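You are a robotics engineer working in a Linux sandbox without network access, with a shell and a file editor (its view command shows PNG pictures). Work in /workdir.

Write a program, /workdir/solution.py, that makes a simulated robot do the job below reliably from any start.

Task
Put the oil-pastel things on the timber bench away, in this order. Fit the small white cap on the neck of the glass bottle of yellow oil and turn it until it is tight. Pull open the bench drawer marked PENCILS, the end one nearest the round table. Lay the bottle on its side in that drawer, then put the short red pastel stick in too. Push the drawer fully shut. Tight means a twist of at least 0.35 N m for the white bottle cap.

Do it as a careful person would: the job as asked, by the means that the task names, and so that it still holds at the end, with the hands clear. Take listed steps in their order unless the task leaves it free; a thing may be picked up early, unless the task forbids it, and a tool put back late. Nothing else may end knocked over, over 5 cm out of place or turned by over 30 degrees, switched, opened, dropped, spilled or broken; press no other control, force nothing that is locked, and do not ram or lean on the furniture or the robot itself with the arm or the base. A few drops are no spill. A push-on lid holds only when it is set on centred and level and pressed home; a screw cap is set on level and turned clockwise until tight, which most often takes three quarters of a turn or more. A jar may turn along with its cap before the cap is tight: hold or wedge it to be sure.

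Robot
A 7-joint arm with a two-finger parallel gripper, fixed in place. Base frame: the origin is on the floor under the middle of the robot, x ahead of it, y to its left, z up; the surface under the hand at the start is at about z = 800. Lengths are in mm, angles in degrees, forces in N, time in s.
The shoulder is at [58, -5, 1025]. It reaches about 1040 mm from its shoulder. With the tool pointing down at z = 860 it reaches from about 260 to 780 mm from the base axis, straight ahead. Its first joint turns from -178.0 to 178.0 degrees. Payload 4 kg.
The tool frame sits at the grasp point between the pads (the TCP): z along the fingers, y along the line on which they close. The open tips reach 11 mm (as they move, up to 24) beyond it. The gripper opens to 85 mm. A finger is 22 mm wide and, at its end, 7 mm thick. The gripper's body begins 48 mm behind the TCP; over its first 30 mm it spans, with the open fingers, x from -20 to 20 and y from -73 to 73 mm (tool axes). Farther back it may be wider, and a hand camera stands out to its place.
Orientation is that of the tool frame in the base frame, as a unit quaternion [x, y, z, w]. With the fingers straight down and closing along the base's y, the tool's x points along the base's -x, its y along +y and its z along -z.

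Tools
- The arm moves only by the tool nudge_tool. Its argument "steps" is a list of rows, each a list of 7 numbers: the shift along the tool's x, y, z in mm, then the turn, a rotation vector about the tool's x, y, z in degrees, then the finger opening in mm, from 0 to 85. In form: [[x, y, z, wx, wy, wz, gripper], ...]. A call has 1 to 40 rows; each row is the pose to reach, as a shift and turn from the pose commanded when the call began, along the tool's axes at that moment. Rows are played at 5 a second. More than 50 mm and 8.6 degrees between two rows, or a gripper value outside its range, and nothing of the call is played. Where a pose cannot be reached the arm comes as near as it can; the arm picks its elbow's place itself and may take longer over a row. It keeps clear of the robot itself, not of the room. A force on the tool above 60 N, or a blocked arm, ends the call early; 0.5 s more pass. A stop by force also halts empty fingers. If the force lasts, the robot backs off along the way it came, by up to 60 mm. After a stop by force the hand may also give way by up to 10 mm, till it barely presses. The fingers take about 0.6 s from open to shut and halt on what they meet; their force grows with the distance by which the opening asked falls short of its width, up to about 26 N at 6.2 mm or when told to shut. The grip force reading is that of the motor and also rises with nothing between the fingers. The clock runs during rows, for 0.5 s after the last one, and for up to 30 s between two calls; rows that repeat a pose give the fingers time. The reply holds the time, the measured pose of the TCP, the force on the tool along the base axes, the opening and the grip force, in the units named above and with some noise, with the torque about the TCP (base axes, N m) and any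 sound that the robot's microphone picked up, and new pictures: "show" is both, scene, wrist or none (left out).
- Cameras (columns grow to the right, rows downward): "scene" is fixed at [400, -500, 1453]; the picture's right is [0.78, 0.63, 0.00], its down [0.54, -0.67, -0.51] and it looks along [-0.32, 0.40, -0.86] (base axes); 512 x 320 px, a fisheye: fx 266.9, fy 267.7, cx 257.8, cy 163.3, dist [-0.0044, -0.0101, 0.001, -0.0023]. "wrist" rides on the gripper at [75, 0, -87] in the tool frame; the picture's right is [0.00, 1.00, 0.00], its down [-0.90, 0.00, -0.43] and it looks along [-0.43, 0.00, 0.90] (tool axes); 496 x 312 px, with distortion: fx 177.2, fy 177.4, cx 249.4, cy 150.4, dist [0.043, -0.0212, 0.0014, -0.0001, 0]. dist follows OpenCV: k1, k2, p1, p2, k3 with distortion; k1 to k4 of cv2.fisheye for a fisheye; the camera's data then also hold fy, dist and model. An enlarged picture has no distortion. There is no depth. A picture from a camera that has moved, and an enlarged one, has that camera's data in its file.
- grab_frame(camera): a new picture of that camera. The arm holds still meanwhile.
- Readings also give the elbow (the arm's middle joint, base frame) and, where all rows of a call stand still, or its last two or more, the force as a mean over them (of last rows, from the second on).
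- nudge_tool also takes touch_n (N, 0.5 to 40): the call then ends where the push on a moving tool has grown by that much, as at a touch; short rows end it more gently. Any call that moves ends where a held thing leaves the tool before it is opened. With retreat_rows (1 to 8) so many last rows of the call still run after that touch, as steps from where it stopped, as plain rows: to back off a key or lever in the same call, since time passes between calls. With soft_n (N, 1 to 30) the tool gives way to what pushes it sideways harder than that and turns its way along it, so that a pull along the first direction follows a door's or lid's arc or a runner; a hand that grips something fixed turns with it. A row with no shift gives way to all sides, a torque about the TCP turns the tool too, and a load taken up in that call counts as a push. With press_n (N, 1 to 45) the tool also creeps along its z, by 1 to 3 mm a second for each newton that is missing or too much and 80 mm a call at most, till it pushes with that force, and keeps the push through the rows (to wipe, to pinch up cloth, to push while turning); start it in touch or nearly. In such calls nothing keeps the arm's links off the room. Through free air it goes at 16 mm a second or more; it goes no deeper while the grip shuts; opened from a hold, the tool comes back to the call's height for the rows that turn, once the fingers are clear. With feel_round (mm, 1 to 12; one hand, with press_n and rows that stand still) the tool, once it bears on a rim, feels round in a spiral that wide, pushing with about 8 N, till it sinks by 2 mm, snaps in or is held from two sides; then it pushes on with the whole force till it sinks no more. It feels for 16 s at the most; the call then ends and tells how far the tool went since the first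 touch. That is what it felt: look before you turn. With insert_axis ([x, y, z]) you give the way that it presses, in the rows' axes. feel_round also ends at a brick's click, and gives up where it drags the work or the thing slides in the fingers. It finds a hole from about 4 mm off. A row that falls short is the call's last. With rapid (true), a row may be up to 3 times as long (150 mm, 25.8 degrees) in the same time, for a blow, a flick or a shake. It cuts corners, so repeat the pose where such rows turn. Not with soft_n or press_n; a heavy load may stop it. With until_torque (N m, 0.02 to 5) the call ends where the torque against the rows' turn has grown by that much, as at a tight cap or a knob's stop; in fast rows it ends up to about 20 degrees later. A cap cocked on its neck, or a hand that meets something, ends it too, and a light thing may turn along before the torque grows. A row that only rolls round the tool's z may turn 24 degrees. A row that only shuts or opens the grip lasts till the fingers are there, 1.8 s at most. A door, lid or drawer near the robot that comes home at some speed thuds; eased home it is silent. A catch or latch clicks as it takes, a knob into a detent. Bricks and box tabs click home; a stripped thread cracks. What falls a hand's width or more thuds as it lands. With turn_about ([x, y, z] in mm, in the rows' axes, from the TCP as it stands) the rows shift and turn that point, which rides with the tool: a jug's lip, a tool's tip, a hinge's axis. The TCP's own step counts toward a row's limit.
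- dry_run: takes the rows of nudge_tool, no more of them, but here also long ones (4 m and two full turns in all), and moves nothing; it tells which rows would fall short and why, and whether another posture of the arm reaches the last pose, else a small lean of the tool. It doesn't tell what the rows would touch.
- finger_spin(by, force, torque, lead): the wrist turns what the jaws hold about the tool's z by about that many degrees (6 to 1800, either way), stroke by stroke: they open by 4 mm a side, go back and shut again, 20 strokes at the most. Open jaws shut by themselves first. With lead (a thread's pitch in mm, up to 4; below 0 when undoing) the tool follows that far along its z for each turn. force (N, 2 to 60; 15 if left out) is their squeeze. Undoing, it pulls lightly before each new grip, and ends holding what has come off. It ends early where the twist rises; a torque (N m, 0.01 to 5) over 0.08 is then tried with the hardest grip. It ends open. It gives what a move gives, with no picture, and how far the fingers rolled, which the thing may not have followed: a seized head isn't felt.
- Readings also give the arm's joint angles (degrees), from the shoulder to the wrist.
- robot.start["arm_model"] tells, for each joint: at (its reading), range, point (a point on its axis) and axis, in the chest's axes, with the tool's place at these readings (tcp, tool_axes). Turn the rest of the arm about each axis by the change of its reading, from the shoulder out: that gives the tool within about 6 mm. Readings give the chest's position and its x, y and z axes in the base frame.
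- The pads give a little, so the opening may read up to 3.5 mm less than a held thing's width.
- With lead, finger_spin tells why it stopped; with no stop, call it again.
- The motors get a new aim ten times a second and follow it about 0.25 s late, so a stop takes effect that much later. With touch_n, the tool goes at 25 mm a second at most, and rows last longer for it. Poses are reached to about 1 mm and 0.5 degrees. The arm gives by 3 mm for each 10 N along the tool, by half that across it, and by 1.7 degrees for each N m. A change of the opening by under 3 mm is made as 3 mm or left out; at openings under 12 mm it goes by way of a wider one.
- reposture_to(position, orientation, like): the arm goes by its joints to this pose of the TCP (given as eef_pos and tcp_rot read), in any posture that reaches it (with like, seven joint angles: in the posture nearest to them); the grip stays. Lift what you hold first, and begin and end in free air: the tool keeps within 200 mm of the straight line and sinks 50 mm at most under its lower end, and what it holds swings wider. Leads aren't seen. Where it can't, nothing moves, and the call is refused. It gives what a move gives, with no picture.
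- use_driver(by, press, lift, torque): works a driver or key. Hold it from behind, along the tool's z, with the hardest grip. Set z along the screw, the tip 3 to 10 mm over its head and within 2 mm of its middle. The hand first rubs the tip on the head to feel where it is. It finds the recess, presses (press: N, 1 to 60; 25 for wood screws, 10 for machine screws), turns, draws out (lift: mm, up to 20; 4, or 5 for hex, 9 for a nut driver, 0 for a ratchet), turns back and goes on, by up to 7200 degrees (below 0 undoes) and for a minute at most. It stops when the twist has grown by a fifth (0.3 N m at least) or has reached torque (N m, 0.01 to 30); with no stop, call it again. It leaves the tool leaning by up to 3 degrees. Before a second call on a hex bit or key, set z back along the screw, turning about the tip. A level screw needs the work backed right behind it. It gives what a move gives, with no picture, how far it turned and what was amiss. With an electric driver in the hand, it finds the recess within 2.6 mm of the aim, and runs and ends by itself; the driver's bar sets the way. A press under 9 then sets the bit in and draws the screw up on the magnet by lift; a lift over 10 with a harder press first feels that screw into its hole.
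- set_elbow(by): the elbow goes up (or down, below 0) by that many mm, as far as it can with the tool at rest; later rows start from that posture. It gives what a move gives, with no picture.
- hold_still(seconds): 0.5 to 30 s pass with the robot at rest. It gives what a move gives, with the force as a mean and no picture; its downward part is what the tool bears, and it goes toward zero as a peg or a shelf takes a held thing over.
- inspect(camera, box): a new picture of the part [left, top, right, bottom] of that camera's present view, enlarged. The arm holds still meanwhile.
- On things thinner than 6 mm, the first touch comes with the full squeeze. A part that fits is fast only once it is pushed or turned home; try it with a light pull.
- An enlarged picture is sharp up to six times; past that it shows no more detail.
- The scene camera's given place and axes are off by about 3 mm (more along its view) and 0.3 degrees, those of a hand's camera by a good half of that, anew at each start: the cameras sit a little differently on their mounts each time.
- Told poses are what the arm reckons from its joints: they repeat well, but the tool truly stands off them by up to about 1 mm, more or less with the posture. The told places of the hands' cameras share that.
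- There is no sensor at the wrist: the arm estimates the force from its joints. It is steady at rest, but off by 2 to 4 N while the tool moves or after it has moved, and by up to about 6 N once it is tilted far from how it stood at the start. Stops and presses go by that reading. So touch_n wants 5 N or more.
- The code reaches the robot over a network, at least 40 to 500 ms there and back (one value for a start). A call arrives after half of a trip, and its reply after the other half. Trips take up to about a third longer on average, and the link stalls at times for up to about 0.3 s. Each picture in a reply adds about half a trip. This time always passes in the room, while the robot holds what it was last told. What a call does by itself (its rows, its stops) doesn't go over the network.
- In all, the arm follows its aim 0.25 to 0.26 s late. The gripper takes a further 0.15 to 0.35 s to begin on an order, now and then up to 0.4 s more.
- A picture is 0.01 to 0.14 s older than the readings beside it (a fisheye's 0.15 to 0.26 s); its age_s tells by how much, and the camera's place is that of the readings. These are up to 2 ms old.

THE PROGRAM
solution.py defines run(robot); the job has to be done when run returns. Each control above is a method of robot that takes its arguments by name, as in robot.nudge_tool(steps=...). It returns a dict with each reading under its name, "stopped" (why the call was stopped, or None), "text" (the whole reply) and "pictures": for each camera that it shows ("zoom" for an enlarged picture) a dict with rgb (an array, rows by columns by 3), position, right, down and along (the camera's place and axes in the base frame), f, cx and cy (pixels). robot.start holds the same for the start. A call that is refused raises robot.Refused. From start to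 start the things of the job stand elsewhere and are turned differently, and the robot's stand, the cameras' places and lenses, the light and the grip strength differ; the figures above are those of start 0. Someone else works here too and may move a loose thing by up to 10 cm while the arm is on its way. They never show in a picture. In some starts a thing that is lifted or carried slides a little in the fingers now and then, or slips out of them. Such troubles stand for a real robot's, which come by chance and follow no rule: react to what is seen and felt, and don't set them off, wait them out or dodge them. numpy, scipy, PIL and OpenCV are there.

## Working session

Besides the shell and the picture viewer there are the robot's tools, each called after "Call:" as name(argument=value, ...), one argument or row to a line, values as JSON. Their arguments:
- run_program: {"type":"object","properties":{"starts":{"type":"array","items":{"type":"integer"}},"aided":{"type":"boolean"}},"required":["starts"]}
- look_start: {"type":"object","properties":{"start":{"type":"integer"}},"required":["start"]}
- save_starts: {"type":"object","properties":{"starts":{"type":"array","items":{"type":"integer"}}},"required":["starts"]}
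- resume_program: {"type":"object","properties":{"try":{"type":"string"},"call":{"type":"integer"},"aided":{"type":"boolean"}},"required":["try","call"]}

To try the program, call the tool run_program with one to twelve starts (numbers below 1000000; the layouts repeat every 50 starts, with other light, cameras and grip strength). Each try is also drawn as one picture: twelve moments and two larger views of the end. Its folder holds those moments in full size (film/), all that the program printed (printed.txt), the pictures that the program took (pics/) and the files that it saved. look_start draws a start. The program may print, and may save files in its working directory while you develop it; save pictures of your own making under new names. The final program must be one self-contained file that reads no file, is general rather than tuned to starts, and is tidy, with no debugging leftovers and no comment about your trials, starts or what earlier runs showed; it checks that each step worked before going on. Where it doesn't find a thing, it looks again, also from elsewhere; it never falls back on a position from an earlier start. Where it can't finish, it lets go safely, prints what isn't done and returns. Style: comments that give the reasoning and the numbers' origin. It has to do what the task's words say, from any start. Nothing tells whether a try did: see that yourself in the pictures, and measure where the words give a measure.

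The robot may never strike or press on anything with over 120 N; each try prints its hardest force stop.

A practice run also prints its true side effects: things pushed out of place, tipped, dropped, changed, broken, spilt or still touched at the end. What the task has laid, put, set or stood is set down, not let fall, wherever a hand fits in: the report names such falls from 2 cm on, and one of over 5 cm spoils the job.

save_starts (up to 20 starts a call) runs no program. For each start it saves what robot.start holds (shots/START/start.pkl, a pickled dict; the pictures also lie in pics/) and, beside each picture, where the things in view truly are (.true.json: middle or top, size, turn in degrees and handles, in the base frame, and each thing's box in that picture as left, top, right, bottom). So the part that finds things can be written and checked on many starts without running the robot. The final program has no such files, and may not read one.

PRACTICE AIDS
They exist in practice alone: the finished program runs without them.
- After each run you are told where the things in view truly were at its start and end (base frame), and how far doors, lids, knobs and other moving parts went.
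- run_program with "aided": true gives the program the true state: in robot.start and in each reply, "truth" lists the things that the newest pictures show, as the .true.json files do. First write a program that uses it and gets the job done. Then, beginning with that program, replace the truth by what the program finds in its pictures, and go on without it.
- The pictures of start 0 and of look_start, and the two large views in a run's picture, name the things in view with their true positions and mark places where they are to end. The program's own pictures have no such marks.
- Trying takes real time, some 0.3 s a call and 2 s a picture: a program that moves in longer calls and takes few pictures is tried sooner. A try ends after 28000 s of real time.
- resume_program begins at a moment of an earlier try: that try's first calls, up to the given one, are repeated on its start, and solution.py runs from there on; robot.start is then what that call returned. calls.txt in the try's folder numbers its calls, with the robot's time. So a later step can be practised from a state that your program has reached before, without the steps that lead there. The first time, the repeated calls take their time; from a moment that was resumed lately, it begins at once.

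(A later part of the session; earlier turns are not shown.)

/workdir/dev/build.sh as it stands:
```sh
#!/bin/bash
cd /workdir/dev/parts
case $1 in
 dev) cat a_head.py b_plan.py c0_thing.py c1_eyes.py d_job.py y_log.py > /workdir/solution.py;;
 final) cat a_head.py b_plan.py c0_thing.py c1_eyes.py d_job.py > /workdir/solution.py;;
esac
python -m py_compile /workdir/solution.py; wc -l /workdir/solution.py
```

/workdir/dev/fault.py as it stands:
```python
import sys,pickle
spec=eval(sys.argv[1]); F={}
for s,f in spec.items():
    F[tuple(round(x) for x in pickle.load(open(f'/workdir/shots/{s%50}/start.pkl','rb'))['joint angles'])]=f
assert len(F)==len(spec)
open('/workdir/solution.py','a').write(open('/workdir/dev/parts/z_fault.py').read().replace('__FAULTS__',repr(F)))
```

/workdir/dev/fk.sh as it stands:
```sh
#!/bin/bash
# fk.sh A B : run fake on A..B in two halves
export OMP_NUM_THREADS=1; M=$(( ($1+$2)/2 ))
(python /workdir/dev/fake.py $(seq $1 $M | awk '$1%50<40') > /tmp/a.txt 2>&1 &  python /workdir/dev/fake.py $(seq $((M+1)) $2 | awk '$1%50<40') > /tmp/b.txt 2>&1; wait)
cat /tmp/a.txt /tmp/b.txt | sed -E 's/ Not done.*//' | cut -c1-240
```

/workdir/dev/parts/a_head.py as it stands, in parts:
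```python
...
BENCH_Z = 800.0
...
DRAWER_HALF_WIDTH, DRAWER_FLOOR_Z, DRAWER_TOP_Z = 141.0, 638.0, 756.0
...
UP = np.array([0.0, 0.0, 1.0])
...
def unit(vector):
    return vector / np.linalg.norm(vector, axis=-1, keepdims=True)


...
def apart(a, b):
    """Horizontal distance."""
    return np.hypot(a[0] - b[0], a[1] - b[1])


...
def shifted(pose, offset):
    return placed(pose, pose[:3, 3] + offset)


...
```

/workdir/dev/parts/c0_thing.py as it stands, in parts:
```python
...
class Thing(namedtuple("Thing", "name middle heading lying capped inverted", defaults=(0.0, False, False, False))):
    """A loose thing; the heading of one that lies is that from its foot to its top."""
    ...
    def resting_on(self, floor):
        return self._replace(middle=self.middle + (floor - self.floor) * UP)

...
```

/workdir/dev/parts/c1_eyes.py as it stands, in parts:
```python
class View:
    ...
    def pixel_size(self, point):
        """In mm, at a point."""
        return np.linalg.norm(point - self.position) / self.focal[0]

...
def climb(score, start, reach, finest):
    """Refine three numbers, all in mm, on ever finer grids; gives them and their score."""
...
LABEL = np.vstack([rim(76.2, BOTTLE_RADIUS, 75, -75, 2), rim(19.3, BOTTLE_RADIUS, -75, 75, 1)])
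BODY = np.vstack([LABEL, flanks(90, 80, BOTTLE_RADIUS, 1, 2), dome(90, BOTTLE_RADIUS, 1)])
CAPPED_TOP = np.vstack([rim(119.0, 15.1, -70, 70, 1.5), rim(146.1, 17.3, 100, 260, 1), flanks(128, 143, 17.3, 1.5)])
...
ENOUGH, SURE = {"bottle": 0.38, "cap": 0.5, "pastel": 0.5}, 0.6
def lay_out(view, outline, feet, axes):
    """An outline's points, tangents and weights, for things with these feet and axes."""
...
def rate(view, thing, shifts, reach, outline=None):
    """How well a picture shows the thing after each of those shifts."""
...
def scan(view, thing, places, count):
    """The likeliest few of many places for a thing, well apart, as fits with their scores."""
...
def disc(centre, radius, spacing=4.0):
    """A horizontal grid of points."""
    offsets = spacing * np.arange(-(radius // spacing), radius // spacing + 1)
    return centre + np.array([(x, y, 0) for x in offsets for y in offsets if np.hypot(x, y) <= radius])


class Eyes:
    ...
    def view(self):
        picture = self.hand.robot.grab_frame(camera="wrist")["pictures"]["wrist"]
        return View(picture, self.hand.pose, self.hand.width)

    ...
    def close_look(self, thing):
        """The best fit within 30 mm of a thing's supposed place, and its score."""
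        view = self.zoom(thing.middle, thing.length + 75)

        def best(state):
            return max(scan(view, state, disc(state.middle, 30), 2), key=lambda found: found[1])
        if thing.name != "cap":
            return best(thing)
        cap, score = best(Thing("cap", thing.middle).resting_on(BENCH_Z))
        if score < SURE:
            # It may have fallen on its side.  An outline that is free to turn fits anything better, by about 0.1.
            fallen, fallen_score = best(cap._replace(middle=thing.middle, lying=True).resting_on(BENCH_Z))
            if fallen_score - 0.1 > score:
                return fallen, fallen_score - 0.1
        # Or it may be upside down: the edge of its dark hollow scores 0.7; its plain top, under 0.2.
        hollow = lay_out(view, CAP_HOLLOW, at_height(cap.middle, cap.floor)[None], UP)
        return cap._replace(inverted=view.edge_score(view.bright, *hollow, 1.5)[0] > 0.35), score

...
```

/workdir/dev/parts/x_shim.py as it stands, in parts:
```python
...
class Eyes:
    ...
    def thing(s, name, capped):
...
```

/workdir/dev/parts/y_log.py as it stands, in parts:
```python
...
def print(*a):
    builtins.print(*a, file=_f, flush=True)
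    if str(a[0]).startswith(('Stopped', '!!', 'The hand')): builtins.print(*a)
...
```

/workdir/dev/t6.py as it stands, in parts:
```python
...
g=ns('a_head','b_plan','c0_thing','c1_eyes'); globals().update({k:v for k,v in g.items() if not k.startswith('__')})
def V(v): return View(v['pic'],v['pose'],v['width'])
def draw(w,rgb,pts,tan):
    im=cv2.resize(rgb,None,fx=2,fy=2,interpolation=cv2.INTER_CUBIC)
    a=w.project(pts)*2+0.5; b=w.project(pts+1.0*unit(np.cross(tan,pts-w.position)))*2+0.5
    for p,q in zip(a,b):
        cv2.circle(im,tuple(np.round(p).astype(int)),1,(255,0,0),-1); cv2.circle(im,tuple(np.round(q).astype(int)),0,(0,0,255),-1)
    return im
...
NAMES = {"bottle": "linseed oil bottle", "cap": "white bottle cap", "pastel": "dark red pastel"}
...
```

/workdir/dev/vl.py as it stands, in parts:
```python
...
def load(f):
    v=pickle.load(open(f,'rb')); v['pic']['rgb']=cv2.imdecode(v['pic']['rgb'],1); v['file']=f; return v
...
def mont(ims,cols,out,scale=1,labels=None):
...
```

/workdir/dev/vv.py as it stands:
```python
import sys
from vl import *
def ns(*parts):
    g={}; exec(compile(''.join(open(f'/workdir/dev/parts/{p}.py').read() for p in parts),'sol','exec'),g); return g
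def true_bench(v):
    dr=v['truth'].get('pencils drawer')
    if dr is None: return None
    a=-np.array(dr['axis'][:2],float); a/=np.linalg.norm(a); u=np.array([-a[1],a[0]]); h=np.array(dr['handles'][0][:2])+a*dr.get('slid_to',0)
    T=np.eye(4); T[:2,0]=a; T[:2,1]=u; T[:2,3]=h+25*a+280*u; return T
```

```bash
cd /workdir/dev; time ./fk.sh 1000 1039
```

```text
1000 t288 cpu11/2 c13 j11 B:bottle14 LY27 cap1 lay8 [bottle -132,-50 h30 pull 280] put1
1001 t296 cpu12/2 c17 j14 B:bottle16 LY19 cap1 lay6 [bottle -145,50 h-30 pull 300] put5
1002 t318 cpu17/2 c24 j16 INV37 LY27 cap1 lay8 [bottle -166,-50 h30 pull 300] put=X B:pastel20 put2
1003 t381 cpu15/2 c17 j7 B:bottle23 LY69 cap0 INV26 LY42 cap2 lay7 [bottle -145,-50 h30 pull 300] put=X B:pastel24 put2
1004 t263 cpu11/2 c24 j13 LY35 cap2 lay7 [bottle -122,-50 h150 pull 300] put2
1005 t394 cpu17/2 c13 j14 B:bottle15 INV38 LY68 cap1 INV48 LY30 cap3 lay7 [bottle -145,50 h-30 pull 300] put12
1006 t287 cpu11/2 c19 j14 B:bottle12 LY40 cap2 lay8 [bottle -122,-50 h150 pull 300] put4
1007 t280 cpu11/2 c12 j13 B:bottle17 LY24 cap3 lay6 [bottle -145,50 h-30 pull 300] put0
1008 t353 cpu10/1 c11 j5 B:bottle15 INV18 LY23 cap6 lay8 [bottle -111,50 h-150 pull 270] put=X B:pastel26 put1
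1009 t581 cpu31/2 c15 j5 B:bottle13 LY42 cap1 INV68 LY64 cap5 INV34 LY63 cap7 INV36 LY62 cap7 INV20 LY23 cap5 lay6 [bottle -145,50 h-30 pull 300] put9
1010 t387 cpu16/2 c17 j8 B:bottle15 LY64 cap3 INV32 LY25 cap0 lay7 [bottle -145,-50 h30 pull 300] put=X B:pastel25 put2
1011 t454 cpu21/2 c4 j10 B:bottle12 INV33 LY62 cap0 INV32 LY60 cap5 INV34 LY23 cap3 lay8 [bottle -132,-50 h30 pull 280] put4
1012 t321 cpu13/2 c15 j11 B:bottle14 LY22 cap2 lay7 [bottle -145,-50 h30 pull 300] put=X B:pastel25 put2
1013 t389 cpu16/2 c7 j15 LY25 cap3 INV39 LY63 cap0 INV35 LY24 cap2 lay7 [bottle -124,56 h180 pull 300] put8
1014 t362 cpu14/2 c7 j7 B:bottle14 INV21 LY=X B:cap16 LY27 cap3 lay7 [bottle -143,37 h0 pull 300] put=X B:pastel28 put12
1015 t291 cpu11/2 c17 j18 B:bottle14 LY58 cap3 lay7 [bottle -145,-50 h30 pull 300] put5
1016 t292 cpu8/1 c17 j14 B:bottle12 LY23 cap0 lay9 [bottle -111,-50 h150 pull 270] put5
1017 t402 cpu17/2 c17 j10 B:bottle38 INV45 LY75 cap5 INV53 LY66 cap1 lay7 [bottle -145,50 h-30 pull 300] put2
1018 t319 cpu11/2 c17 j15 B:bottle20 LY63 cap2 lay6 [bottle -145,-50 h30 pull 300] put=X B:pastel26 put2
1019 t345 cpu13/2 c15 j7 B:bottle15 LY19 cap2 INV28 LY19 cap2 lay7 [bottle -145,-50 h30 pull 300] put9
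1020 t287 cpu13/2 c16 j14 INV34 LY25 cap1 lay6 [bottle -143,37 h-0 pull 300] put9
1021 t293 cpu11/2 c13 j9 B:bottle16 LY67 cap3 lay8 [bottle -115,-50 h150 pull 280] put1
1022 t380 cpu17/2 c17 j11 B:bottle14 LY67 cap2 INV27 LY=X B:cap16 LY30 cap5 lay8 [bottle -143,37 h0 pull 300] put8
1023 t318 cpu9/2 c9 j10 B:bottle16 INV27 LY21 cap4 lay15 [bottle -92,-27 h120 pull 230] put10
1024 t261 cpu11/3 c5 j10 LY66 cap2 lay8 [bottle -115,-50 h150 pull 280] put7
1025 t461 cpu15/2 c6 j13 B:bottle22 LY=X B:cap23 LY=X B:pastel32 LY=X B:cap19 LY=X B:bottle=X B:pastel68 LY=X B:bottle=X B:cap65 LY68 cap1 lay7 [bottle -145,-50 h30 pull 300] put4
1026 t322 cpu14/2 c17 j14 B:bottle13 INV35 LY24 cap1 lay6 [bottle -145,50 h-30 pull 300] put2
1027 t372 cpu14/1 c17 j8 B:bottle12 LY55 cap1 INV24 LY21 cap4 lay9 [bottle -107,-50 h150 pull 260] put4
1028 t309 cpu12/2 c18 j12 B:bottle14 LY56 cap0 lay11 [bottle -107,50 h-150 pull 260] put4
1029 t331 cpu13/2 c24 j14 B:bottle15 INV34 LY20 cap1 lay8 [bottle -166,-50 h30 pull 300] put2
1030 t348 cpu15/2 c15 j12 LY=X B:cap18 LY18 cap1 INV29 LY19 cap1 lay7 [bottle -145,-50 h30 pull 300] put9
1031 t320 cpu13/2 c18 j12 B:bottle25 LY18 cap2 lay8 [bottle -143,37 h-0 pull 300] put=X B:pastel31 put12
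1032 t310 cpu14/2 c11 j5 INV23 LY17 cap1 lay8 [bottle -145,50 h-30 pull 300] put=X B:pastel20 put0
1033 t291 cpu12/2 c24 j15 B:bottle17 LY22 cap0 lay8 [bottle -166,-50 h30 pull 300] put6
1034 t319 cpu13/2 c15 j11 B:bottle34 LY67 cap2 lay7 [bottle -145,-50 h30 pull 300] put=X B:pastel24 put3
1035 t589 cpu21/2 c8 j6 B:bottle16 INV39 LY69 cap0 INV40 LY=X B:cap21 LY103 cap7 INV22 LY=X B:pastel34 LY=X B:cap15 LY50 cap3 lay8 [bottle -131,37 h-0 pull 280] put7
1036 t285 cpu11/2 c17 j14 B:bottle16 LY20 cap2 lay6 [bottle -145,50 h-30 pull 300] put1
1037 t299 cpu12/2 c24 j14 B:bottle25 LY21 cap3 lay8 [bottle -166,-50 h30 pull 300] put4
1038 t533 cpu24/2 c17 j6 B:bottle26 INV42 LY=X B:cap19 LY=X B:pastel14 LY=X B:cap20 LY=X B:bottle15 LY=X B:pastel19 LY=X B:cap20 LY=X B:bottle19 LY=X B:pastel22 LY28 cap3 lay6 [bottle -145,-50 h30 pull 300] put1
1039 t331 cpu12/2 c12 j16 B:bottle18 LY=X B:cap13 LY23 cap2 lay8 [bottle -122,50 h-150 pull 300] put=X B:pastel24 put7
real	4m46.673s
user	9m17.156s
sys	0m1.302s
```

```bash
cd /workdir; dev/build.sh dev; python dev/fault.py "{12:[('none',)],19:[('flip',1,1)],21:[('flip',1,1)],22:[('flip',1,0)],23:[('drop','go<cap_bottle',3,0.5,3)],24:[('drop','go<cap_bottle',2,0.9,3)]}"
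```

```text
1663 /workdir/solution.py
```

Call:
run_program(
  starts=[12,19,21,22,23,24],
  aided=true,
)

```text
start 12: the program ran to its end; ended at 283 s after 157 calls; force stops 0; side effects: none; picture: runs/034_start12/film.png
truly, at the start (base frame, mm): linseed oil bottle middle [618.0, 584.0, 871.0], turned -130.0 degrees; pencils drawer middle [728.0, 329.0, 670.0], slid to 0.0 (shut 0.0, open 340.0); dark red pastel middle [602.0, 222.0, 806.0], turned 54.0 degrees
truly, at the end (base frame, mm): pencils drawer middle [728.0, 329.0, 670.0], slid to 0.1 (shut 0.0, open 340.0)
truly, parts that move: pencils drawer slides from 0 (shut) to 340 (open) mm: 0 at the start, 0 to 299.3 on the way, 0.1 at the end; rags drawer slides from 0 (shut) to 340 (open) mm: 0 at the start, 0 to 0 on the way, 0 at the end

start 19: the program ran to its end; ended at 496 s after 284 calls; force stops 0; side effects: none; picture: runs/034_start19/film.png
truly, at the start (base frame, mm): linseed oil bottle middle [1034.0, -104.0, 871.0], turned -89.0 degrees; pencils drawer middle [747.0, -183.0, 670.0], slid to 0.0 (shut 0.0, open 340.0); dark red pastel middle [823.0, -211.0, 806.0], turned 137.0 degrees
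truly, at the end (base frame, mm): pencils drawer middle [747.0, -183.0, 670.0], slid to -0.0 (shut 0.0, open 340.0)
truly, parts that move: pencils drawer slides from 0 (shut) to 340 (open) mm: 0 at the start, 0 to 297.9 on the way, -0 at the end; rags drawer slides from 0 (shut) to 340 (open) mm: 0 at the start, 0 to 0 on the way, 0 at the end
!! cap moved True True 52
!! cap moved True True 87
!! cap moved True False 105
!! again cap [652.5 -37.2 811. ] [653.5 -35.5 810.5]
!! pick failed cap 108
!! cap moved True True 126
!! cap moved True False 144

start 21: the program ran to its end; ended at 471 s after 234 calls; force stops 0; side effects: none; picture: runs/034_start21/film.png
truly, at the start (base frame, mm): linseed oil bottle middle [524.0, 443.0, 871.0], turned 3.0 degrees; pencils drawer middle [647.0, 367.0, 670.0], slid to 0.0 (shut 0.0, open 340.0); dark red pastel middle [793.0, 425.0, 806.0], turned 6.0 degrees
truly, at the end (base frame, mm): pencils drawer middle [647.0, 367.0, 670.0], slid to 0.0 (shut 0.0, open 340.0)
truly, parts that move: pencils drawer slides from 0 (shut) to 340 (open) mm: 0 at the start, 0 to 277.3 on the way, 0 at the end; rags drawer slides from 0 (shut) to 340 (open) mm: 0 at the start, 0 to 0 on the way, 0 at the end
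!! cap moved True True 34
!! cap moved True False 57
!! again cap [583.  250.7 811. ] [585.  251.2 810. ]
!! pick failed cap 60
!! cap moved True True 78
!! cap moved True False 97

start 22: the program ran to its end; ended at 546 s after 307 calls; force stops 0; side effects: none; picture: runs/034_start22/film.png
truly, at the start (base frame, mm): linseed oil bottle middle [872.0, 100.0, 871.0], turned 45.0 degrees; pencils drawer middle [799.0, -237.0, 670.0], slid to 0.0 (shut 0.0, open 340.0); dark red pastel middle [712.0, -272.0, 806.0], turned -6.0 degrees; white bottle cap middle [622.0, -156.0, 811.0], turned -45.0 degrees
truly, at the end (base frame, mm): pencils drawer middle [799.0, -237.0, 670.0], slid to -0.0 (shut 0.0, open 340.0)
truly, parts that move: pencils drawer slides from 0 (shut) to 340 (open) mm: 0 at the start, 0 to 294.5 on the way, -0 at the end; rags drawer slides from 0 (shut) to 340 (open) mm: 0 at the start, 0 to 0 on the way, 0 at the end
!! cap moved True True 50
!! cap moved True False 69
!! again cap [ 566.4 -190.4  811. ] [ 568.6 -186.4  811.5]
!! pick failed cap 72
!! cap moved True True 91
!! cap moved True True 112
!! cap moved True False 130
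!! torque 0.33

start 23: the program ran to its end; ended at 424 s after 238 calls; force stops 0; side effects: none; picture: runs/034_start23/film.png
truly, at the start (base frame, mm): linseed oil bottle middle [724.0, 553.0, 871.0], turned -101.0 degrees; pencils drawer middle [597.0, 367.0, 670.0], slid to 0.0 (shut 0.0, open 340.0); dark red pastel middle [614.0, 129.0, 806.0], turned -78.0 degrees
truly, at the end (base frame, mm): pencils drawer middle [597.0, 367.0, 670.0], slid to 0.0 (shut 0.0, open 340.0)
truly, parts that move: pencils drawer slides from 0 (shut) to 340 (open) mm: 0 at the start, 0 to 227.6 on the way, 0 at the end; rags drawer slides from 0 (shut) to 340 (open) mm: 0 at the start, 0 to 0 on the way, 0 at the end; easel board turns from 0 (shut) to 65 (open) degrees: -0 at the start, -0 to -0 on the way, -0 at the end
!! cap moved True False 52
!! FAULT ['drop', 'go<cap_bottle', 0, 0.5, 3] 69
!! let go 73
!! cap moved True False 116

start 24: the program ran to its end; ended at 401 s after 201 calls; force stops 0; side effects: none; picture: runs/034_start24/film.png
truly, at the start (base frame, mm): linseed oil bottle middle [805.0, 241.0, 871.0], turned -162.0 degrees; pencils drawer middle [647.0, 317.0, 670.0], slid to 0.0 (shut 0.0, open 340.0); dark red pastel middle [620.0, 233.0, 806.0], turned -49.0 degrees
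truly, at the end (base frame, mm): pencils drawer middle [647.0, 317.0, 670.0], slid to -0.0 (shut 0.0, open 340.0)
truly, parts that move: pencils drawer slides from 0 (shut) to 340 (open) mm: 0 at the start, 0 to 276.6 on the way, -0 at the end; rags drawer slides from 0 (shut) to 340 (open) mm: 0 at the start, 0 to 0 on the way, 0 at the end; easel board turns from 0 (shut) to 65 (open) degrees: -0 at the start, -0 to -0 on the way, -0 at the end; stamps drawer slides from 0 (shut) to 340 (open) mm: 0 at the start, 0 to 0 on the way, 0 at the end
!! cap moved True False 48
!! FAULT ['drop', 'go<cap_bottle', 0, 0.9, 3] 61
!! let go 65
!! again bottle [653.5  65.8 871. ] None
!! pick failed bottle 137
```

```bash
cd /workdir; sed -n '/^12[0-9] /,/^150 /p' runs/034_start24/log.txt | cut -c1-200 | head -70; grep -E "TORQUE|torque" runs/034_*/log.txt; cd dev; cat > t25.py <<'E'
from t6 import *
import sys
fs=[f for f in sorted(glob.glob(f'/workdir/runs/{sys.argv[1]}/v*.pkl')) if int(sys.argv[2])<=int(f.split('/')[-1][1:4])<=int(sys.argv[3])]
mont([load(f)['pic']['rgb'] for f in fs],3,'/workdir/view/m.png',0.9,[f.split('/')[-1] for f in fs])
E
python t25.py 034_start24 128 146
```

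```text
120 t227 reposture<travel<travel<take_handle<slide_drawer<open_drawer p [372.2, 316.1, 1020.1] F [-0.6, 2.6, 2.7] M [0.01, 0.1, -0.01] w 85.1 0.0 j [47, 17, -36, 119, 71, 65, -35] 
121 t231 nudge_tool<go<take_handle<slide_drawer<open_drawer p [371.8, 314.8, 735.6] F [0.1, 3.0, 2.9] M [-0.09, 0.37, -0.08] w 36.3 0.0 j [59, 62, -24, 127, 108, 72, -90] 
122 PIC zoom<find_handle<see_handle<take_handle<slide_drawer<open_drawer
  HANDLE [-1.   2.5  1. ] 0.0
123 t232 nudge_tool<go<take_handle<slide_drawer<open_drawer p [386.9, 318.5, 723.3] F [-0.5, 4.1, 2.9] M [-0.23, 0.23, -0.19] w 36.3 0.0 j [57, 64, -22, 126, 111, 71, -89] 
124 t234 nudge_tool<feel<take_handle<slide_drawer<open_drawer p [417.5, 317.4, 698.0] F [1.1, 3.8, 3.6] M [-0.17, 0.54, -0.16] w 36.3 0.1 j [54, 67, -20, 122, 116, 70, -89] 
125 t236 nudge_tool<grip<take_handle<slide_drawer<open_drawer p [416.4, 317.7, 697.2] F [-1.6, 3.5, 3.7] M [-0.22, 0.55, -0.04] w 9.6 22.0 j [54, 67, -20, 122, 116, 70, -89] mean force: [-0.46, 3.57, 
126 t242 nudge_tool<slide_drawer<open_drawer p [139.6, 317.4, 697.3] F [3.2, 3.4, 3.0] M [-0.02, 0.24, -0.11] w 9.6 21.5 j [89, 74, -37, 119, 82, 84, -105] 
127 t244 nudge_tool<grip<slide_drawer<open_drawer p [139.5, 317.4, 697.3] F [-0.8, 2.8, 3.0] M [0.09, 0.29, -0.03] w 36.3 0.0 j [89, 74, -37, 119, 82, 84, -105] mean force: [-0.8, 2.69, 2.8]
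128 t245 nudge_tool<go<slide_drawer<open_drawer p [90.8, 317.6, 737.2] F [-0.6, 2.8, 3.8] M [-0.04, 0.34, -0.23] w 36.3 0.0 j [94, 69, -42, 117, 74, 87, -104] 
129 PIC zoom<find_handle<see_handle<slide_drawer<open_drawer
  HANDLE [0.  0.  1.5] 276.8
130 t249 nudge_tool<go<slide_drawer<open_drawer p [94.3, 318.9, 1020.1] F [-2.6, 3.3, 4.3] M [-0.01, 0.3, -0.33] w 36.3 0.1 j [82, 32, -58, 109, 51, 104, -68] 
131 t255 reposture<reposture<travel<travel<pick<lay_bottle p [187.1, 413.9, 954.3] F [0.2, 2.6, 2.7] M [-0.42, 0.15, -0.03] w 36.3 0.0 j [49, 25, -54, 111, 54, 60, -52] 
132 t258 reposture<reposture<travel<travel<pick<lay_bottle p [352.4, 467.3, 1024.9] F [0.6, 1.4, 3.3] M [-0.32, 0.2, -0.03] w 36.3 0.1 j [14, 20, -54, 114, 60, 17, -38] 
133 t262 reposture<travel<travel<pick<lay_bottle p [572.6, 7.1, 1019.7] F [-1.1, 2.1, 4.8] M [0.0, 0.72, -0.3] w 36.3 0.0 j [-59, 35, -37, 128, 76, -48, -16] 
134 t264 nudge_tool<grip<pick<lay_bottle p [572.6, 7.4, 1019.6] F [-1.2, 2.0, 4.7] M [0.0, 0.71, -0.3] w 85.1 0.0 j [-59, 35, -37, 128, 76, -48, -16] mean force: [-1.19, 2.05, 4.82]
135 PIC zoom<close_look<close_look<find_again<look_again<look_again<pick<lay_bottle
  LOOK bottle [654.5  64.  868. ] 18  score 0.31 change 3.6 err [2.5 1. ] tilt 0
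136 PIC view<find_again<look_again<look_again<pick<lay_bottle
137 PIC zoom<close_look<close_look<find<find_again<look_again<look_again<pick<lay_bottle
  LOOK bottle [655.2  64.5 866.8] 18  score 0.33 change 3.0 err [3.2 1.5] tilt 0
!! again bottle [653.5  65.8 871. ] None
!! pick failed bottle 137
138 t268 reposture<travel<travel<look_from_above<need<lay_bottle p [657.6, 52.9, 1053.3] F [-0.7, 3.5, 4.2] M [-0.25, 0.5, -0.12] w 85.1 0.1 j [-21, 17, -24, 116, 37, -8, -6] 
139 t272 reposture<travel<travel<look_from_above<need<lay_bottle p [470.3, 205.9, 1165.5] F [0.2, 1.8, 3.1] M [-0.17, 0.16, 0.06] w 85.1 0.1 j [22, -7, -4, 104, -1, 44, 1] 
140 PIC view<need<lay_bottle
141 PIC zoom<close_look<close_look<find<need<lay_bottle
  LOOK bottle [652.2  60.3 874.2] 0  score 0.67 change 1.1 err [ 0.2 -2.7] tilt 0
142 t284 reposture<travel<travel<pick<lay_bottle p [547.3, 253.1, 1064.8] F [1.1, 1.4, 2.6] M [-0.41, 0.31, 0.14] w 85.1 0.0 j [-30, 27, -54, 98, -23, 38, 48] 
143 t288 reposture<travel<travel<pick<lay_bottle p [589.3, -16.8, 1020.2] F [0.7, 2.4, 6.0] M [-0.37, 0.84, -0.05] w 85.1 0.1 j [-78, 68, -78, 109, -22, 25, 100] 
144 t289 nudge_tool<grip<pick<lay_bottle p [589.3, -16.5, 1020.2] F [0.7, 2.3, 6.0] M [-0.37, 0.85, -0.03] w 85.1 0.0 j [-78, 67, -78, 109, -22, 25, 100] mean force: [0.7, 2.33, 5.96]
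145 PIC zoom<close_look<close_look<find_again<look_again<look_again<pick<lay_bottle
  LOOK bottle [651.7  59.5 874.5] 0  score 0.52 change 0.9 err [-0.3 -3.5] tilt 0
146 t291 nudge_tool<go<pick<lay_bottle p [589.5, -18.3, 889.4] F [1.4, 1.7, 5.0] M [-0.37, 0.83, 0.02] w 85.1 0.1 j [-76, 84, -70, 110, -14, 18, 111] 
147 PIC zoom<close_look<close_look<find_again<look_again<look_again<pick<lay_bottle
  LOOK bottle [652.   60.8 874. ] 0  score 0.56 change 1.4 err [-0.  -2.2] tilt 0
148 t292 nudge_tool<go<pick<lay_bottle p [589.0, -16.0, 889.4] F [1.6, 2.2, 4.7] M [-0.36, 0.56, 0.07] w 85.1 0.0 j [-76, 84, -70, 110, -14, 18, 111] 
149 t294 nudge_tool<go<pick<lay_bottle p [617.3, 17.5, 877.1] F [1.0, 2.2, 5.6] M [-0.42, 0.66, 0.09] w 85.1 0.2 j [-70, 87, -71, 108, -14, 13, 111] 
150 PIC zoom<close_look<close_look<find_again<look_again<look_again<pick<lay_bottle
runs/034_start12/log.txt:  TORQUE 0.49
runs/034_start19/log.txt:  TORQUE 0.58
runs/034_start21/log.txt:  TORQUE 0.5
runs/034_start22/log.txt:!! torque 0.33
runs/034_start22/log.txt:  TORQUE 0.36
runs/034_start22/log.txt:  TORQUE 0.42
runs/034_start23/log.txt:  TORQUE 0.44
runs/034_start24/log.txt:  TORQUE 0.49
```

View /workdir/view/m.png

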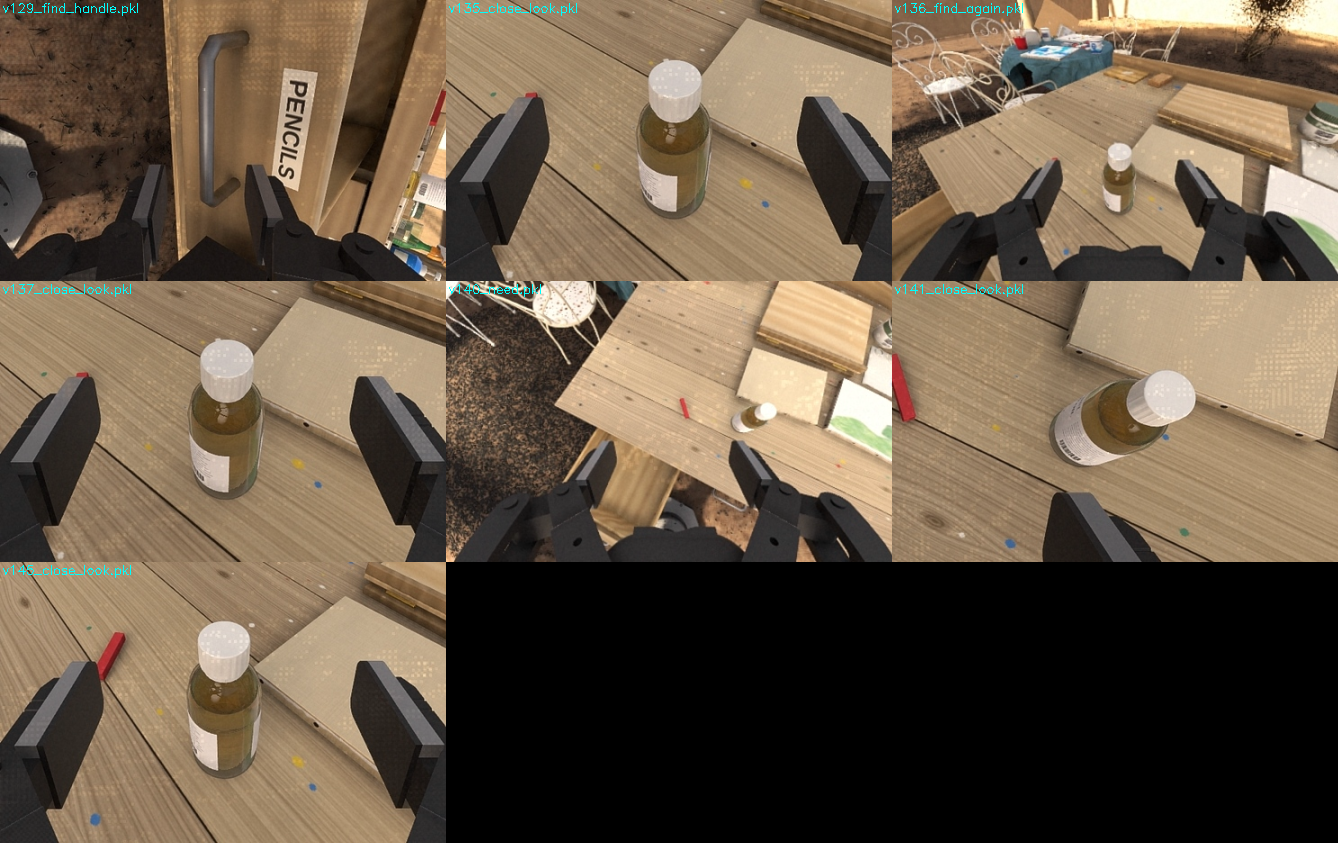

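```bash
cd /workdir/dev; cat > t26.py <<'E'
from t6 import *
ims=[]
for n in (135,145):
    v=load(glob.glob(f'/workdir/runs/034_start24/v{n}_*')[0]); w=V(v)
    for z in (871,873.5):
        t=Thing('bottle',np.array([653.5,65.8,z]),capped=True)
        r=scan(w,t,disc(t.middle,30),2); print(n,z,[(x.middle.round(1),round(q,2)) for x,q in r])
    t=max(r,key=lambda x:x[1])[0]
    print([round(rate(w,t,np.zeros((1,3)),0.7,o)[0],2) for o in (LABEL[:12],LABEL[12:],BODY[24:28],BODY[28:],CAPPED_TOP[:12],CAPPED_TOP[12:24],CAPPED_TOP[24:])], w.pixel_size(t.middle))
    p,tan,_=lay_out(w,np.vstack([BODY,CAPPED_TOP]),(t.middle-t.length/2*UP)[None],UP)
    ims.append(draw(w,v['pic']['rgb'],p[0],tan[0]))
    ww=w.white; ims.append(cv2.resize(np.dstack([np.clip((ww-np.percentile(ww,1))/np.ptp(np.percentile(ww,[1,99]))*255,0,255).astype(np.uint8)]*3),None,fx=2,fy=2))
mont(ims,2,'/workdir/view/m.png',0.7)
E
python t26.py
```

```text
135 871 [(array([651.5,  59.3, 874. ]), np.float64(0.51)), (array([651.5,  59.3, 874. ]), np.float64(0.51))]
135 873.5 [(array([651.2,  59.3, 874.5]), np.float64(0.55)), (array([651.2,  59.3, 874.5]), np.float64(0.55))]
[np.float64(0.49), np.float64(0.31), np.float64(0.43), np.float64(0.43), np.float64(0.86), np.float64(0.76), np.float64(0.62)] 0.7290469287978288
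145 871 [(array([652.2,  60. , 873.5]), np.float64(0.48)), (array([652.2,  60. , 873.5]), np.float64(0.48))]
145 873.5 [(array([652. ,  59.8, 874. ]), np.float64(0.5)), (array([632.2,  79.3, 872.8]), np.float64(0.08))]
[np.float64(0.39), np.float64(0.35), np.float64(0.02), np.float64(0.38), np.float64(0.87), np.float64(0.79), np.float64(0.73)] 0.7394687101746573
```

View /workdir/view/m.png

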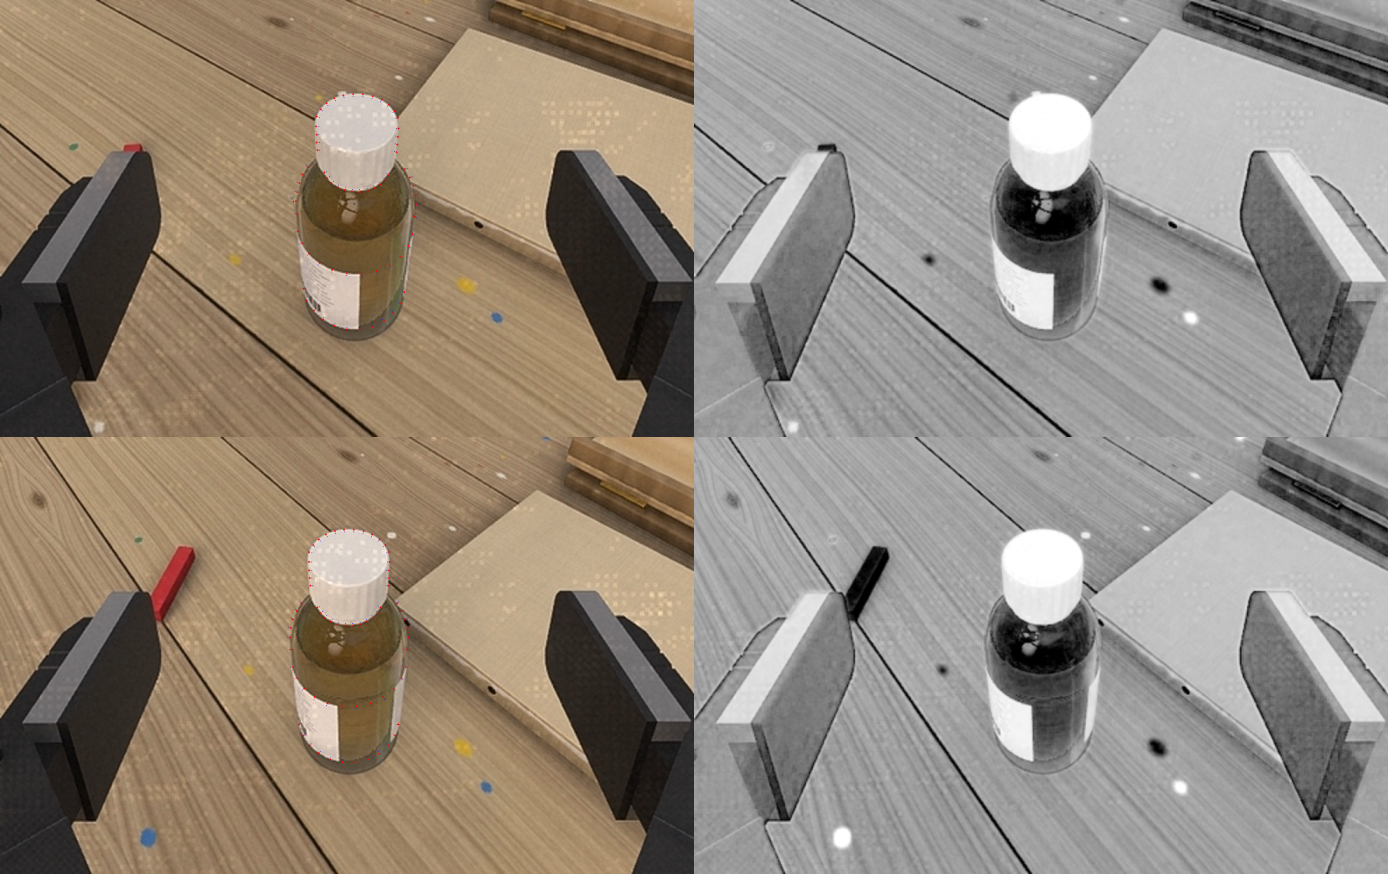

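```bash
cd /workdir/dev; cat > t27.py <<'E'
from t6 import *
v=load(glob.glob(f'/workdir/runs/034_start24/v129_*')[0]); print(v['things'])
t=Thing(*v['things']['bottle'])
v=load(glob.glob(f'/workdir/runs/034_start24/v135_*')[0]); w=V(v)
r=scan(w,t,disc(t.middle,30),2); print([(x.middle.round(1),round(q,2)) for x,q in r])
t=t.resting_on(800)
r=scan(w,t,disc(t.middle,30),2); print([(x.middle.round(1),round(q,2)) for x,q in r])
E
python t27.py; grep -n "LOOK bottle" ../runs/034_start24/log.txt | head -20
```

```text
{'pastel': ('pastel', array([619.99997891, 230.51124997, 806.        ]), np.float64(41.41901378043235), True, False, False), 'bottle': ('bottle', array([653.49997891,  65.76124997, 871.        ]), np.float64(18.354391236245277), False, True, False)}
[(array([654.5,  64. , 868. ]), np.float64(0.32)), (array([654.5,  64. , 868. ]), np.float64(0.32))]
[(array([651.2,  59.3, 874.5]), np.float64(0.55)), (array([651.2,  59.3, 874.5]), np.float64(0.55))]
14:  LOOK bottle [805.7 239.  870.2] 0  score 0.75 change 2.8 err [ 0.7 -2. ] tilt 0
22:  LOOK bottle [804.  238.5 870.8] 0  score 0.66 change 1.9 err [-1.  -2.5] tilt 0
25:  LOOK bottle [803.7 239.  872.2] 0  score 0.66 change 1.6 err [-1.3 -2. ] tilt 0
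29:  LOOK bottle [803.7 238.5 872.8] 0  score 0.62 change 0.7 err [-1.3 -2.5] tilt 0
106:  LOOK bottle [653.5  65.8 871. ] 18  score 0.66 change 2.8 err [-0.5  0.8] tilt 0
162:  LOOK bottle [654.5  64.  868. ] 18  score 0.31 change 3.6 err [2.5 1. ] tilt 0
165:  LOOK bottle [655.2  64.5 866.8] 18  score 0.33 change 3.0 err [3.2 1.5] tilt 0
172:  LOOK bottle [652.2  60.3 874.2] 0  score 0.67 change 1.1 err [ 0.2 -2.7] tilt 0
177:  LOOK bottle [651.7  59.5 874.5] 0  score 0.52 change 0.9 err [-0.3 -3.5] tilt 0
180:  LOOK bottle [652.   60.8 874. ] 0  score 0.56 change 1.4 err [-0.  -2.2] tilt 0
184:  LOOK bottle [651.7  60.3 874. ] 0  score 0.52 change 0.6 err [-0.3 -2.7] tilt 0
204:  LOOK bottle [336.6 266.  667. ] 151 lying score 0.63 change 3.2 err [-2.4  2. ] tilt 90
```

```bash
cd /workdir/dev; python - <<'E'
p='parts/c1_eyes.py'; s=open(p).read()
old=s[s.index("        def best(state):"):s.index("        # Or it may be upside down")]
new='''        def best(state):
            state = state.resting_on(BENCH_Z if state.on_top else DRAWER_FLOOR_Z)
            return max(scan(view, state, disc(state.middle, 30), 2), key=lambda found: found[1])
        if thing.name != "cap":
            return best(thing)
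        cap, score = best(Thing("cap", thing.middle))
        if score < SURE:
            # It may have fallen on its side.  An outline that is free to turn fits anything better, by about 0.1.
            fallen, fallen_score = best(Thing("cap", thing.middle, lying=True))
            if fallen_score - 0.1 > score:
                return fallen, fallen_score - 0.1
'''
s=s.replace(old,new); open(p,'w').write(s)
E
cat > t28.py <<'E'
from t6 import *
import re,sys,pickle
rows=[]
dirs=sorted(glob.glob('/workdir/runs/030_*')+glob.glob('/workdir/runs/029_*')+glob.glob('/workdir/runs/03[1-4]_*'))
rng=np.random.default_rng(0)
for d in dirs[int(sys.argv[1])::2]:
    if not glob.glob(d+'/log.txt') or '033_start19' in d: continue
    log=open(d+'/log.txt').read().split('\n'); k=0
    for i,l in enumerate(log[:-1]):
        m=re.match(r'  LOOK bottle \[(.*?)\] (\S+)  score (\S+)',log[i+1])
        if m and 'PIC zoom' in l and float(m.group(3))>0.3:
            v=load(glob.glob(f'{d}/v{int(l.split()[0]):03d}_*')[0]); w=V(v); t=Thing('bottle',np.array(m.group(1).split(),float),capped=v['capped'])
            s=t.resting_on(800); s=s._replace(middle=s.middle+[*rng.normal(0,3,2),0])
            x,q=max(scan(w,s,disc(s.middle,30),2),key=lambda f:f[1])
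            rows.append((d[-12:-9]+':'+lab(v['file']),float(m.group(3)),round(float(q),2),(x.middle-t.middle).round(1).tolist(),v['capped']))
pickle.dump(rows,open(f'/tmp/rows{sys.argv[1]}.pkl','wb'))
E
export OMP_NUM_THREADS=1; time (python t28.py 0 & python t28.py 1; wait); python - <<'E'
import pickle,numpy as np
R=pickle.load(open('/tmp/rows0.pkl','rb'))+pickle.load(open('/tmp/rows1.pkl','rb'))
print(len(R), np.percentile([r[1] for r in R],[0,2,10,50,90]), np.percentile([r[2] for r in R],[0,2,10,50,90]))
for r in sorted(R,key=lambda r:r[2]-r[1])[:8]+sorted(R,key=lambda r:r[1]-r[2])[:8]+sorted(R,key=lambda r:r[2])[:14]: print(r)
E
```

```text
415 [0.31   0.4528 0.53   0.64   0.7   ] [0.35   0.4428 0.52   0.63   0.7   ]
('/03:12:021', 0.54, 0.41, [4.1, 3.0, -3.2], False)
('029:150:020', 0.66, 0.53, [-0.7, -0.2, 0.7], False)
('029:150:017', 0.65, 0.55, [-1.4, -0.7, 1.2], False)
('029:150:118', 0.52, 0.43, [-0.8, -0.4, 0.8], True)
('029:139:127', 0.43, 0.35, [1.8, 0.1, -1.5], True)
('029:150:115', 0.53, 0.45, [-1.1, -0.8, 1.0], True)
('/03:12:024', 0.53, 0.46, [1.7, 0.8, -1.8], False)
('/03:12:024', 0.53, 0.46, [2.0, 1.4, -2.0], False)
('/03:24:135', 0.31, 0.55, [-3.6, -4.9, 7.0], True)
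('/03:24:137', 0.33, 0.54, [-4.2, -5.4, 8.2], True)
('030:139:021', 0.58, 0.66, [-0.5, -0.3, 0.5], False)
('030:164:105', 0.37, 0.42, [0.9, 1.1, -2.7], True)
('/03:10:101', 0.46, 0.5, [0.2, 0.2, 0.0], True)
('029:153:100', 0.65, 0.68, [-1.1, -0.0, 2.0], True)
('/03:11:021', 0.61, 0.64, [-0.6, -0.7, 0.5], False)
('/03:22:247', 0.62, 0.65, [-0.4, -0.2, 1.0], True)
('029:139:127', 0.43, 0.35, [1.8, 0.1, -1.5], True)
('030:159:117', 0.41, 0.39, [-0.0, 0.7, 0.2], True)
('029:139:124', 0.44, 0.4, [-0.5, -0.4, 0.5], True)
('030:159:114', 0.45, 0.41, [-0.0, -0.1, 0.0], True)
('/03:12:021', 0.54, 0.41, [4.1, 3.0, -3.2], False)
('029:150:113', 0.48, 0.42, [-1.7, -1.3, 3.5], True)
('030:164:105', 0.37, 0.42, [0.9, 1.1, -2.7], True)
('029:150:118', 0.52, 0.43, [-0.8, -0.4, 0.8], True)
('029:152:020', 0.44, 0.44, [0.0, -0.1, 0.0], False)
('029:150:115', 0.53, 0.45, [-1.1, -0.8, 1.0], True)
('/03:16:128', 0.45, 0.46, [0.4, -0.5, 0.8], True)
('/03:12:024', 0.53, 0.46, [1.7, 0.8, -1.8], False)
('/03:12:024', 0.53, 0.46, [2.0, 1.4, -2.0], False)
('030:165:011', 0.49, 0.47, [-0.5, 0.1, 0.0], False)
real	0m8.128s
user	0m14.931s
sys	0m0.402s
```

```bash
cd /workdir/dev; cat > t29.py <<'E'
from t6 import *
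import t6,re,sys,pickle
def mk(ray,pen):
    def fit(view, thing):
        ways=np.eye(3)
        if ray and not thing.lying: ways[2]=unit(view.position-thing.middle)
        def score(tries, reach):
            shifts=tries@ways
            return rate(view, thing, shifts, reach) - pen * (shifts[:, 2] * (not thing.lying)) ** 2
        finest = max(0.5, 1.2 * view.pixel_size(thing.middle))
        best, quality = climb(score, np.zeros(3), 4.0, finest)
        return thing.shifted(best@ways), quality
    return fit
VAR={'old':mk(0,.003),'ray':mk(1,.003),'ray15':mk(1,.0015),'old15':mk(0,.0015)}
rows=[]
dirs=sorted(glob.glob('/workdir/runs/02[6-9]_*')+glob.glob('/workdir/runs/03*'))
rng=np.random.default_rng(0)
for d in dirs[int(sys.argv[1])::2]:
    if not glob.glob(d+'/log.txt') or '033_start19' in d: continue
    log=open(d+'/log.txt').read().split('\n'); k=0
    for i,l in enumerate(log[:-1]):
        m=re.match(r'  LOOK (bottle|cap) \[(.*?)\] (\S+)  score (\S+)',log[i+1])
        if m and 'PIC zoom' in l:
            v=load(glob.glob(f'{d}/v{int(l.split()[0]):03d}_*')[0]); w=V(v); t=Thing(m.group(1),np.array(m.group(2).split(),float),capped=v['capped'])
            s=t.resting_on(800); s=s._replace(middle=s.middle+[*rng.normal(0,3,2),0])
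            tr=v['truth'].get(NAMES[t.name]); r=dict(lab=d.split('/')[-1][:3]+':'+lab(v['file']),name=t.name,log=float(m.group(4)))
            for k,f in VAR.items():
                t6.g['fit']=f
                x,q=max(scan(w,s,disc(s.middle,30),2),key=lambda f:f[1])
                r[k]=(round(float(q),2),np.nan if tr is None else round(apart(x.middle,tr['centre']),1),round(x.floor-800,1))
            r['logerr']=np.nan if tr is None else round(apart(t.middle,tr['centre']),1)
            rows.append(r)
pickle.dump(rows,open(f'/tmp/rows{sys.argv[1]}.pkl','wb'))
E
export OMP_NUM_THREADS=1; time (python t29.py 0 & python t29.py 1; wait); python - <<'E'
import pickle,numpy as np
A=pickle.load(open('/tmp/rows0.pkl','rb'))+pickle.load(open('/tmp/rows1.pkl','rb'))
for name in ('bottle','cap'):
    R=[r for r in A if r['name']==name and r['log']>0.3 and not r['logerr']>15]; F=[r for r in A if r['name']==name and (r['log']<=0.3 or r['logerr']>15)]
    print(name,len(R),'log',np.percentile([r['log'] for r in R],[0,1,5,50]),np.nanpercentile([r['logerr'] for r in R],[50,90,99,100]))
    for k in ('old','old15','ray','ray15'):
        print(' ',k,np.percentile([r[k][0] for r in R],[0,1,5,50]).round(2),'err',np.nanpercentile([r[k][1] for r in R],[50,90,99,100]).round(1),'z',np.percentile([r[k][2] for r in R],[0,5,95,100]).round(1),'false',sorted([r[k][0] for r in F])[-5:])
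E
```

```text
bottle 514 log [0.31   0.4213 0.51   0.64  ] [1.8   3.6   5.301 5.6  ]
  old [0.35 0.41 0.49 0.63] err [1.8 3.4 4.8 5.5] z [-5.8 -2.2  2.1  3.8] false [0.28, 0.29, 0.29, 0.3, 0.31]
  old15 [0.37 0.41 0.5  0.63] err [1.9 3.4 4.9 5.8] z [-6.2 -2.8  2.5  3.5] false [0.28, 0.29, 0.3, 0.3, 0.31]
  ray [0.35 0.4  0.5  0.63] err [1.9 3.4 4.9 5.9] z [-5.7 -2.2  2.3  3.8] false [0.28, 0.29, 0.3, 0.3, 0.31]
  ray15 [0.37 0.4  0.5  0.63] err [1.9 3.5 5.1 6.1] z [-6.2 -2.8  2.5  3.9] false [0.28, 0.29, 0.3, 0.3, 0.31]
cap 444 log [0.49 0.59 0.69 0.73] [1.5   2.8   3.974 5.   ]
  old [0.48 0.58 0.66 0.72] err [1.4 2.8 3.8 5. ] z [-5.  -1.2  2.   4. ] false [0.25, 0.25, 0.26, 0.29, 0.31]
  old15 [0.48 0.58 0.67 0.73] err [1.5 2.9 3.8 4.8] z [-5.8 -1.8  2.8  4.8] false [0.25, 0.25, 0.26, 0.29, 0.31]
  ray [0.48 0.58 0.66 0.72] err [1.4 2.8 3.8 5. ] z [-4.8 -1.5  1.9  3.7] false [0.24, 0.24, 0.25, 0.29, 0.3]
  ray15 [0.48 0.58 0.67 0.73] err [1.5 2.8 3.8 4.9] z [-5.8 -1.8  2.7  4.7] false [0.25, 0.26, 0.28, 0.29, 0.3]
real	1m4.849s
user	2m4.027s
sys	0m0.665s
```

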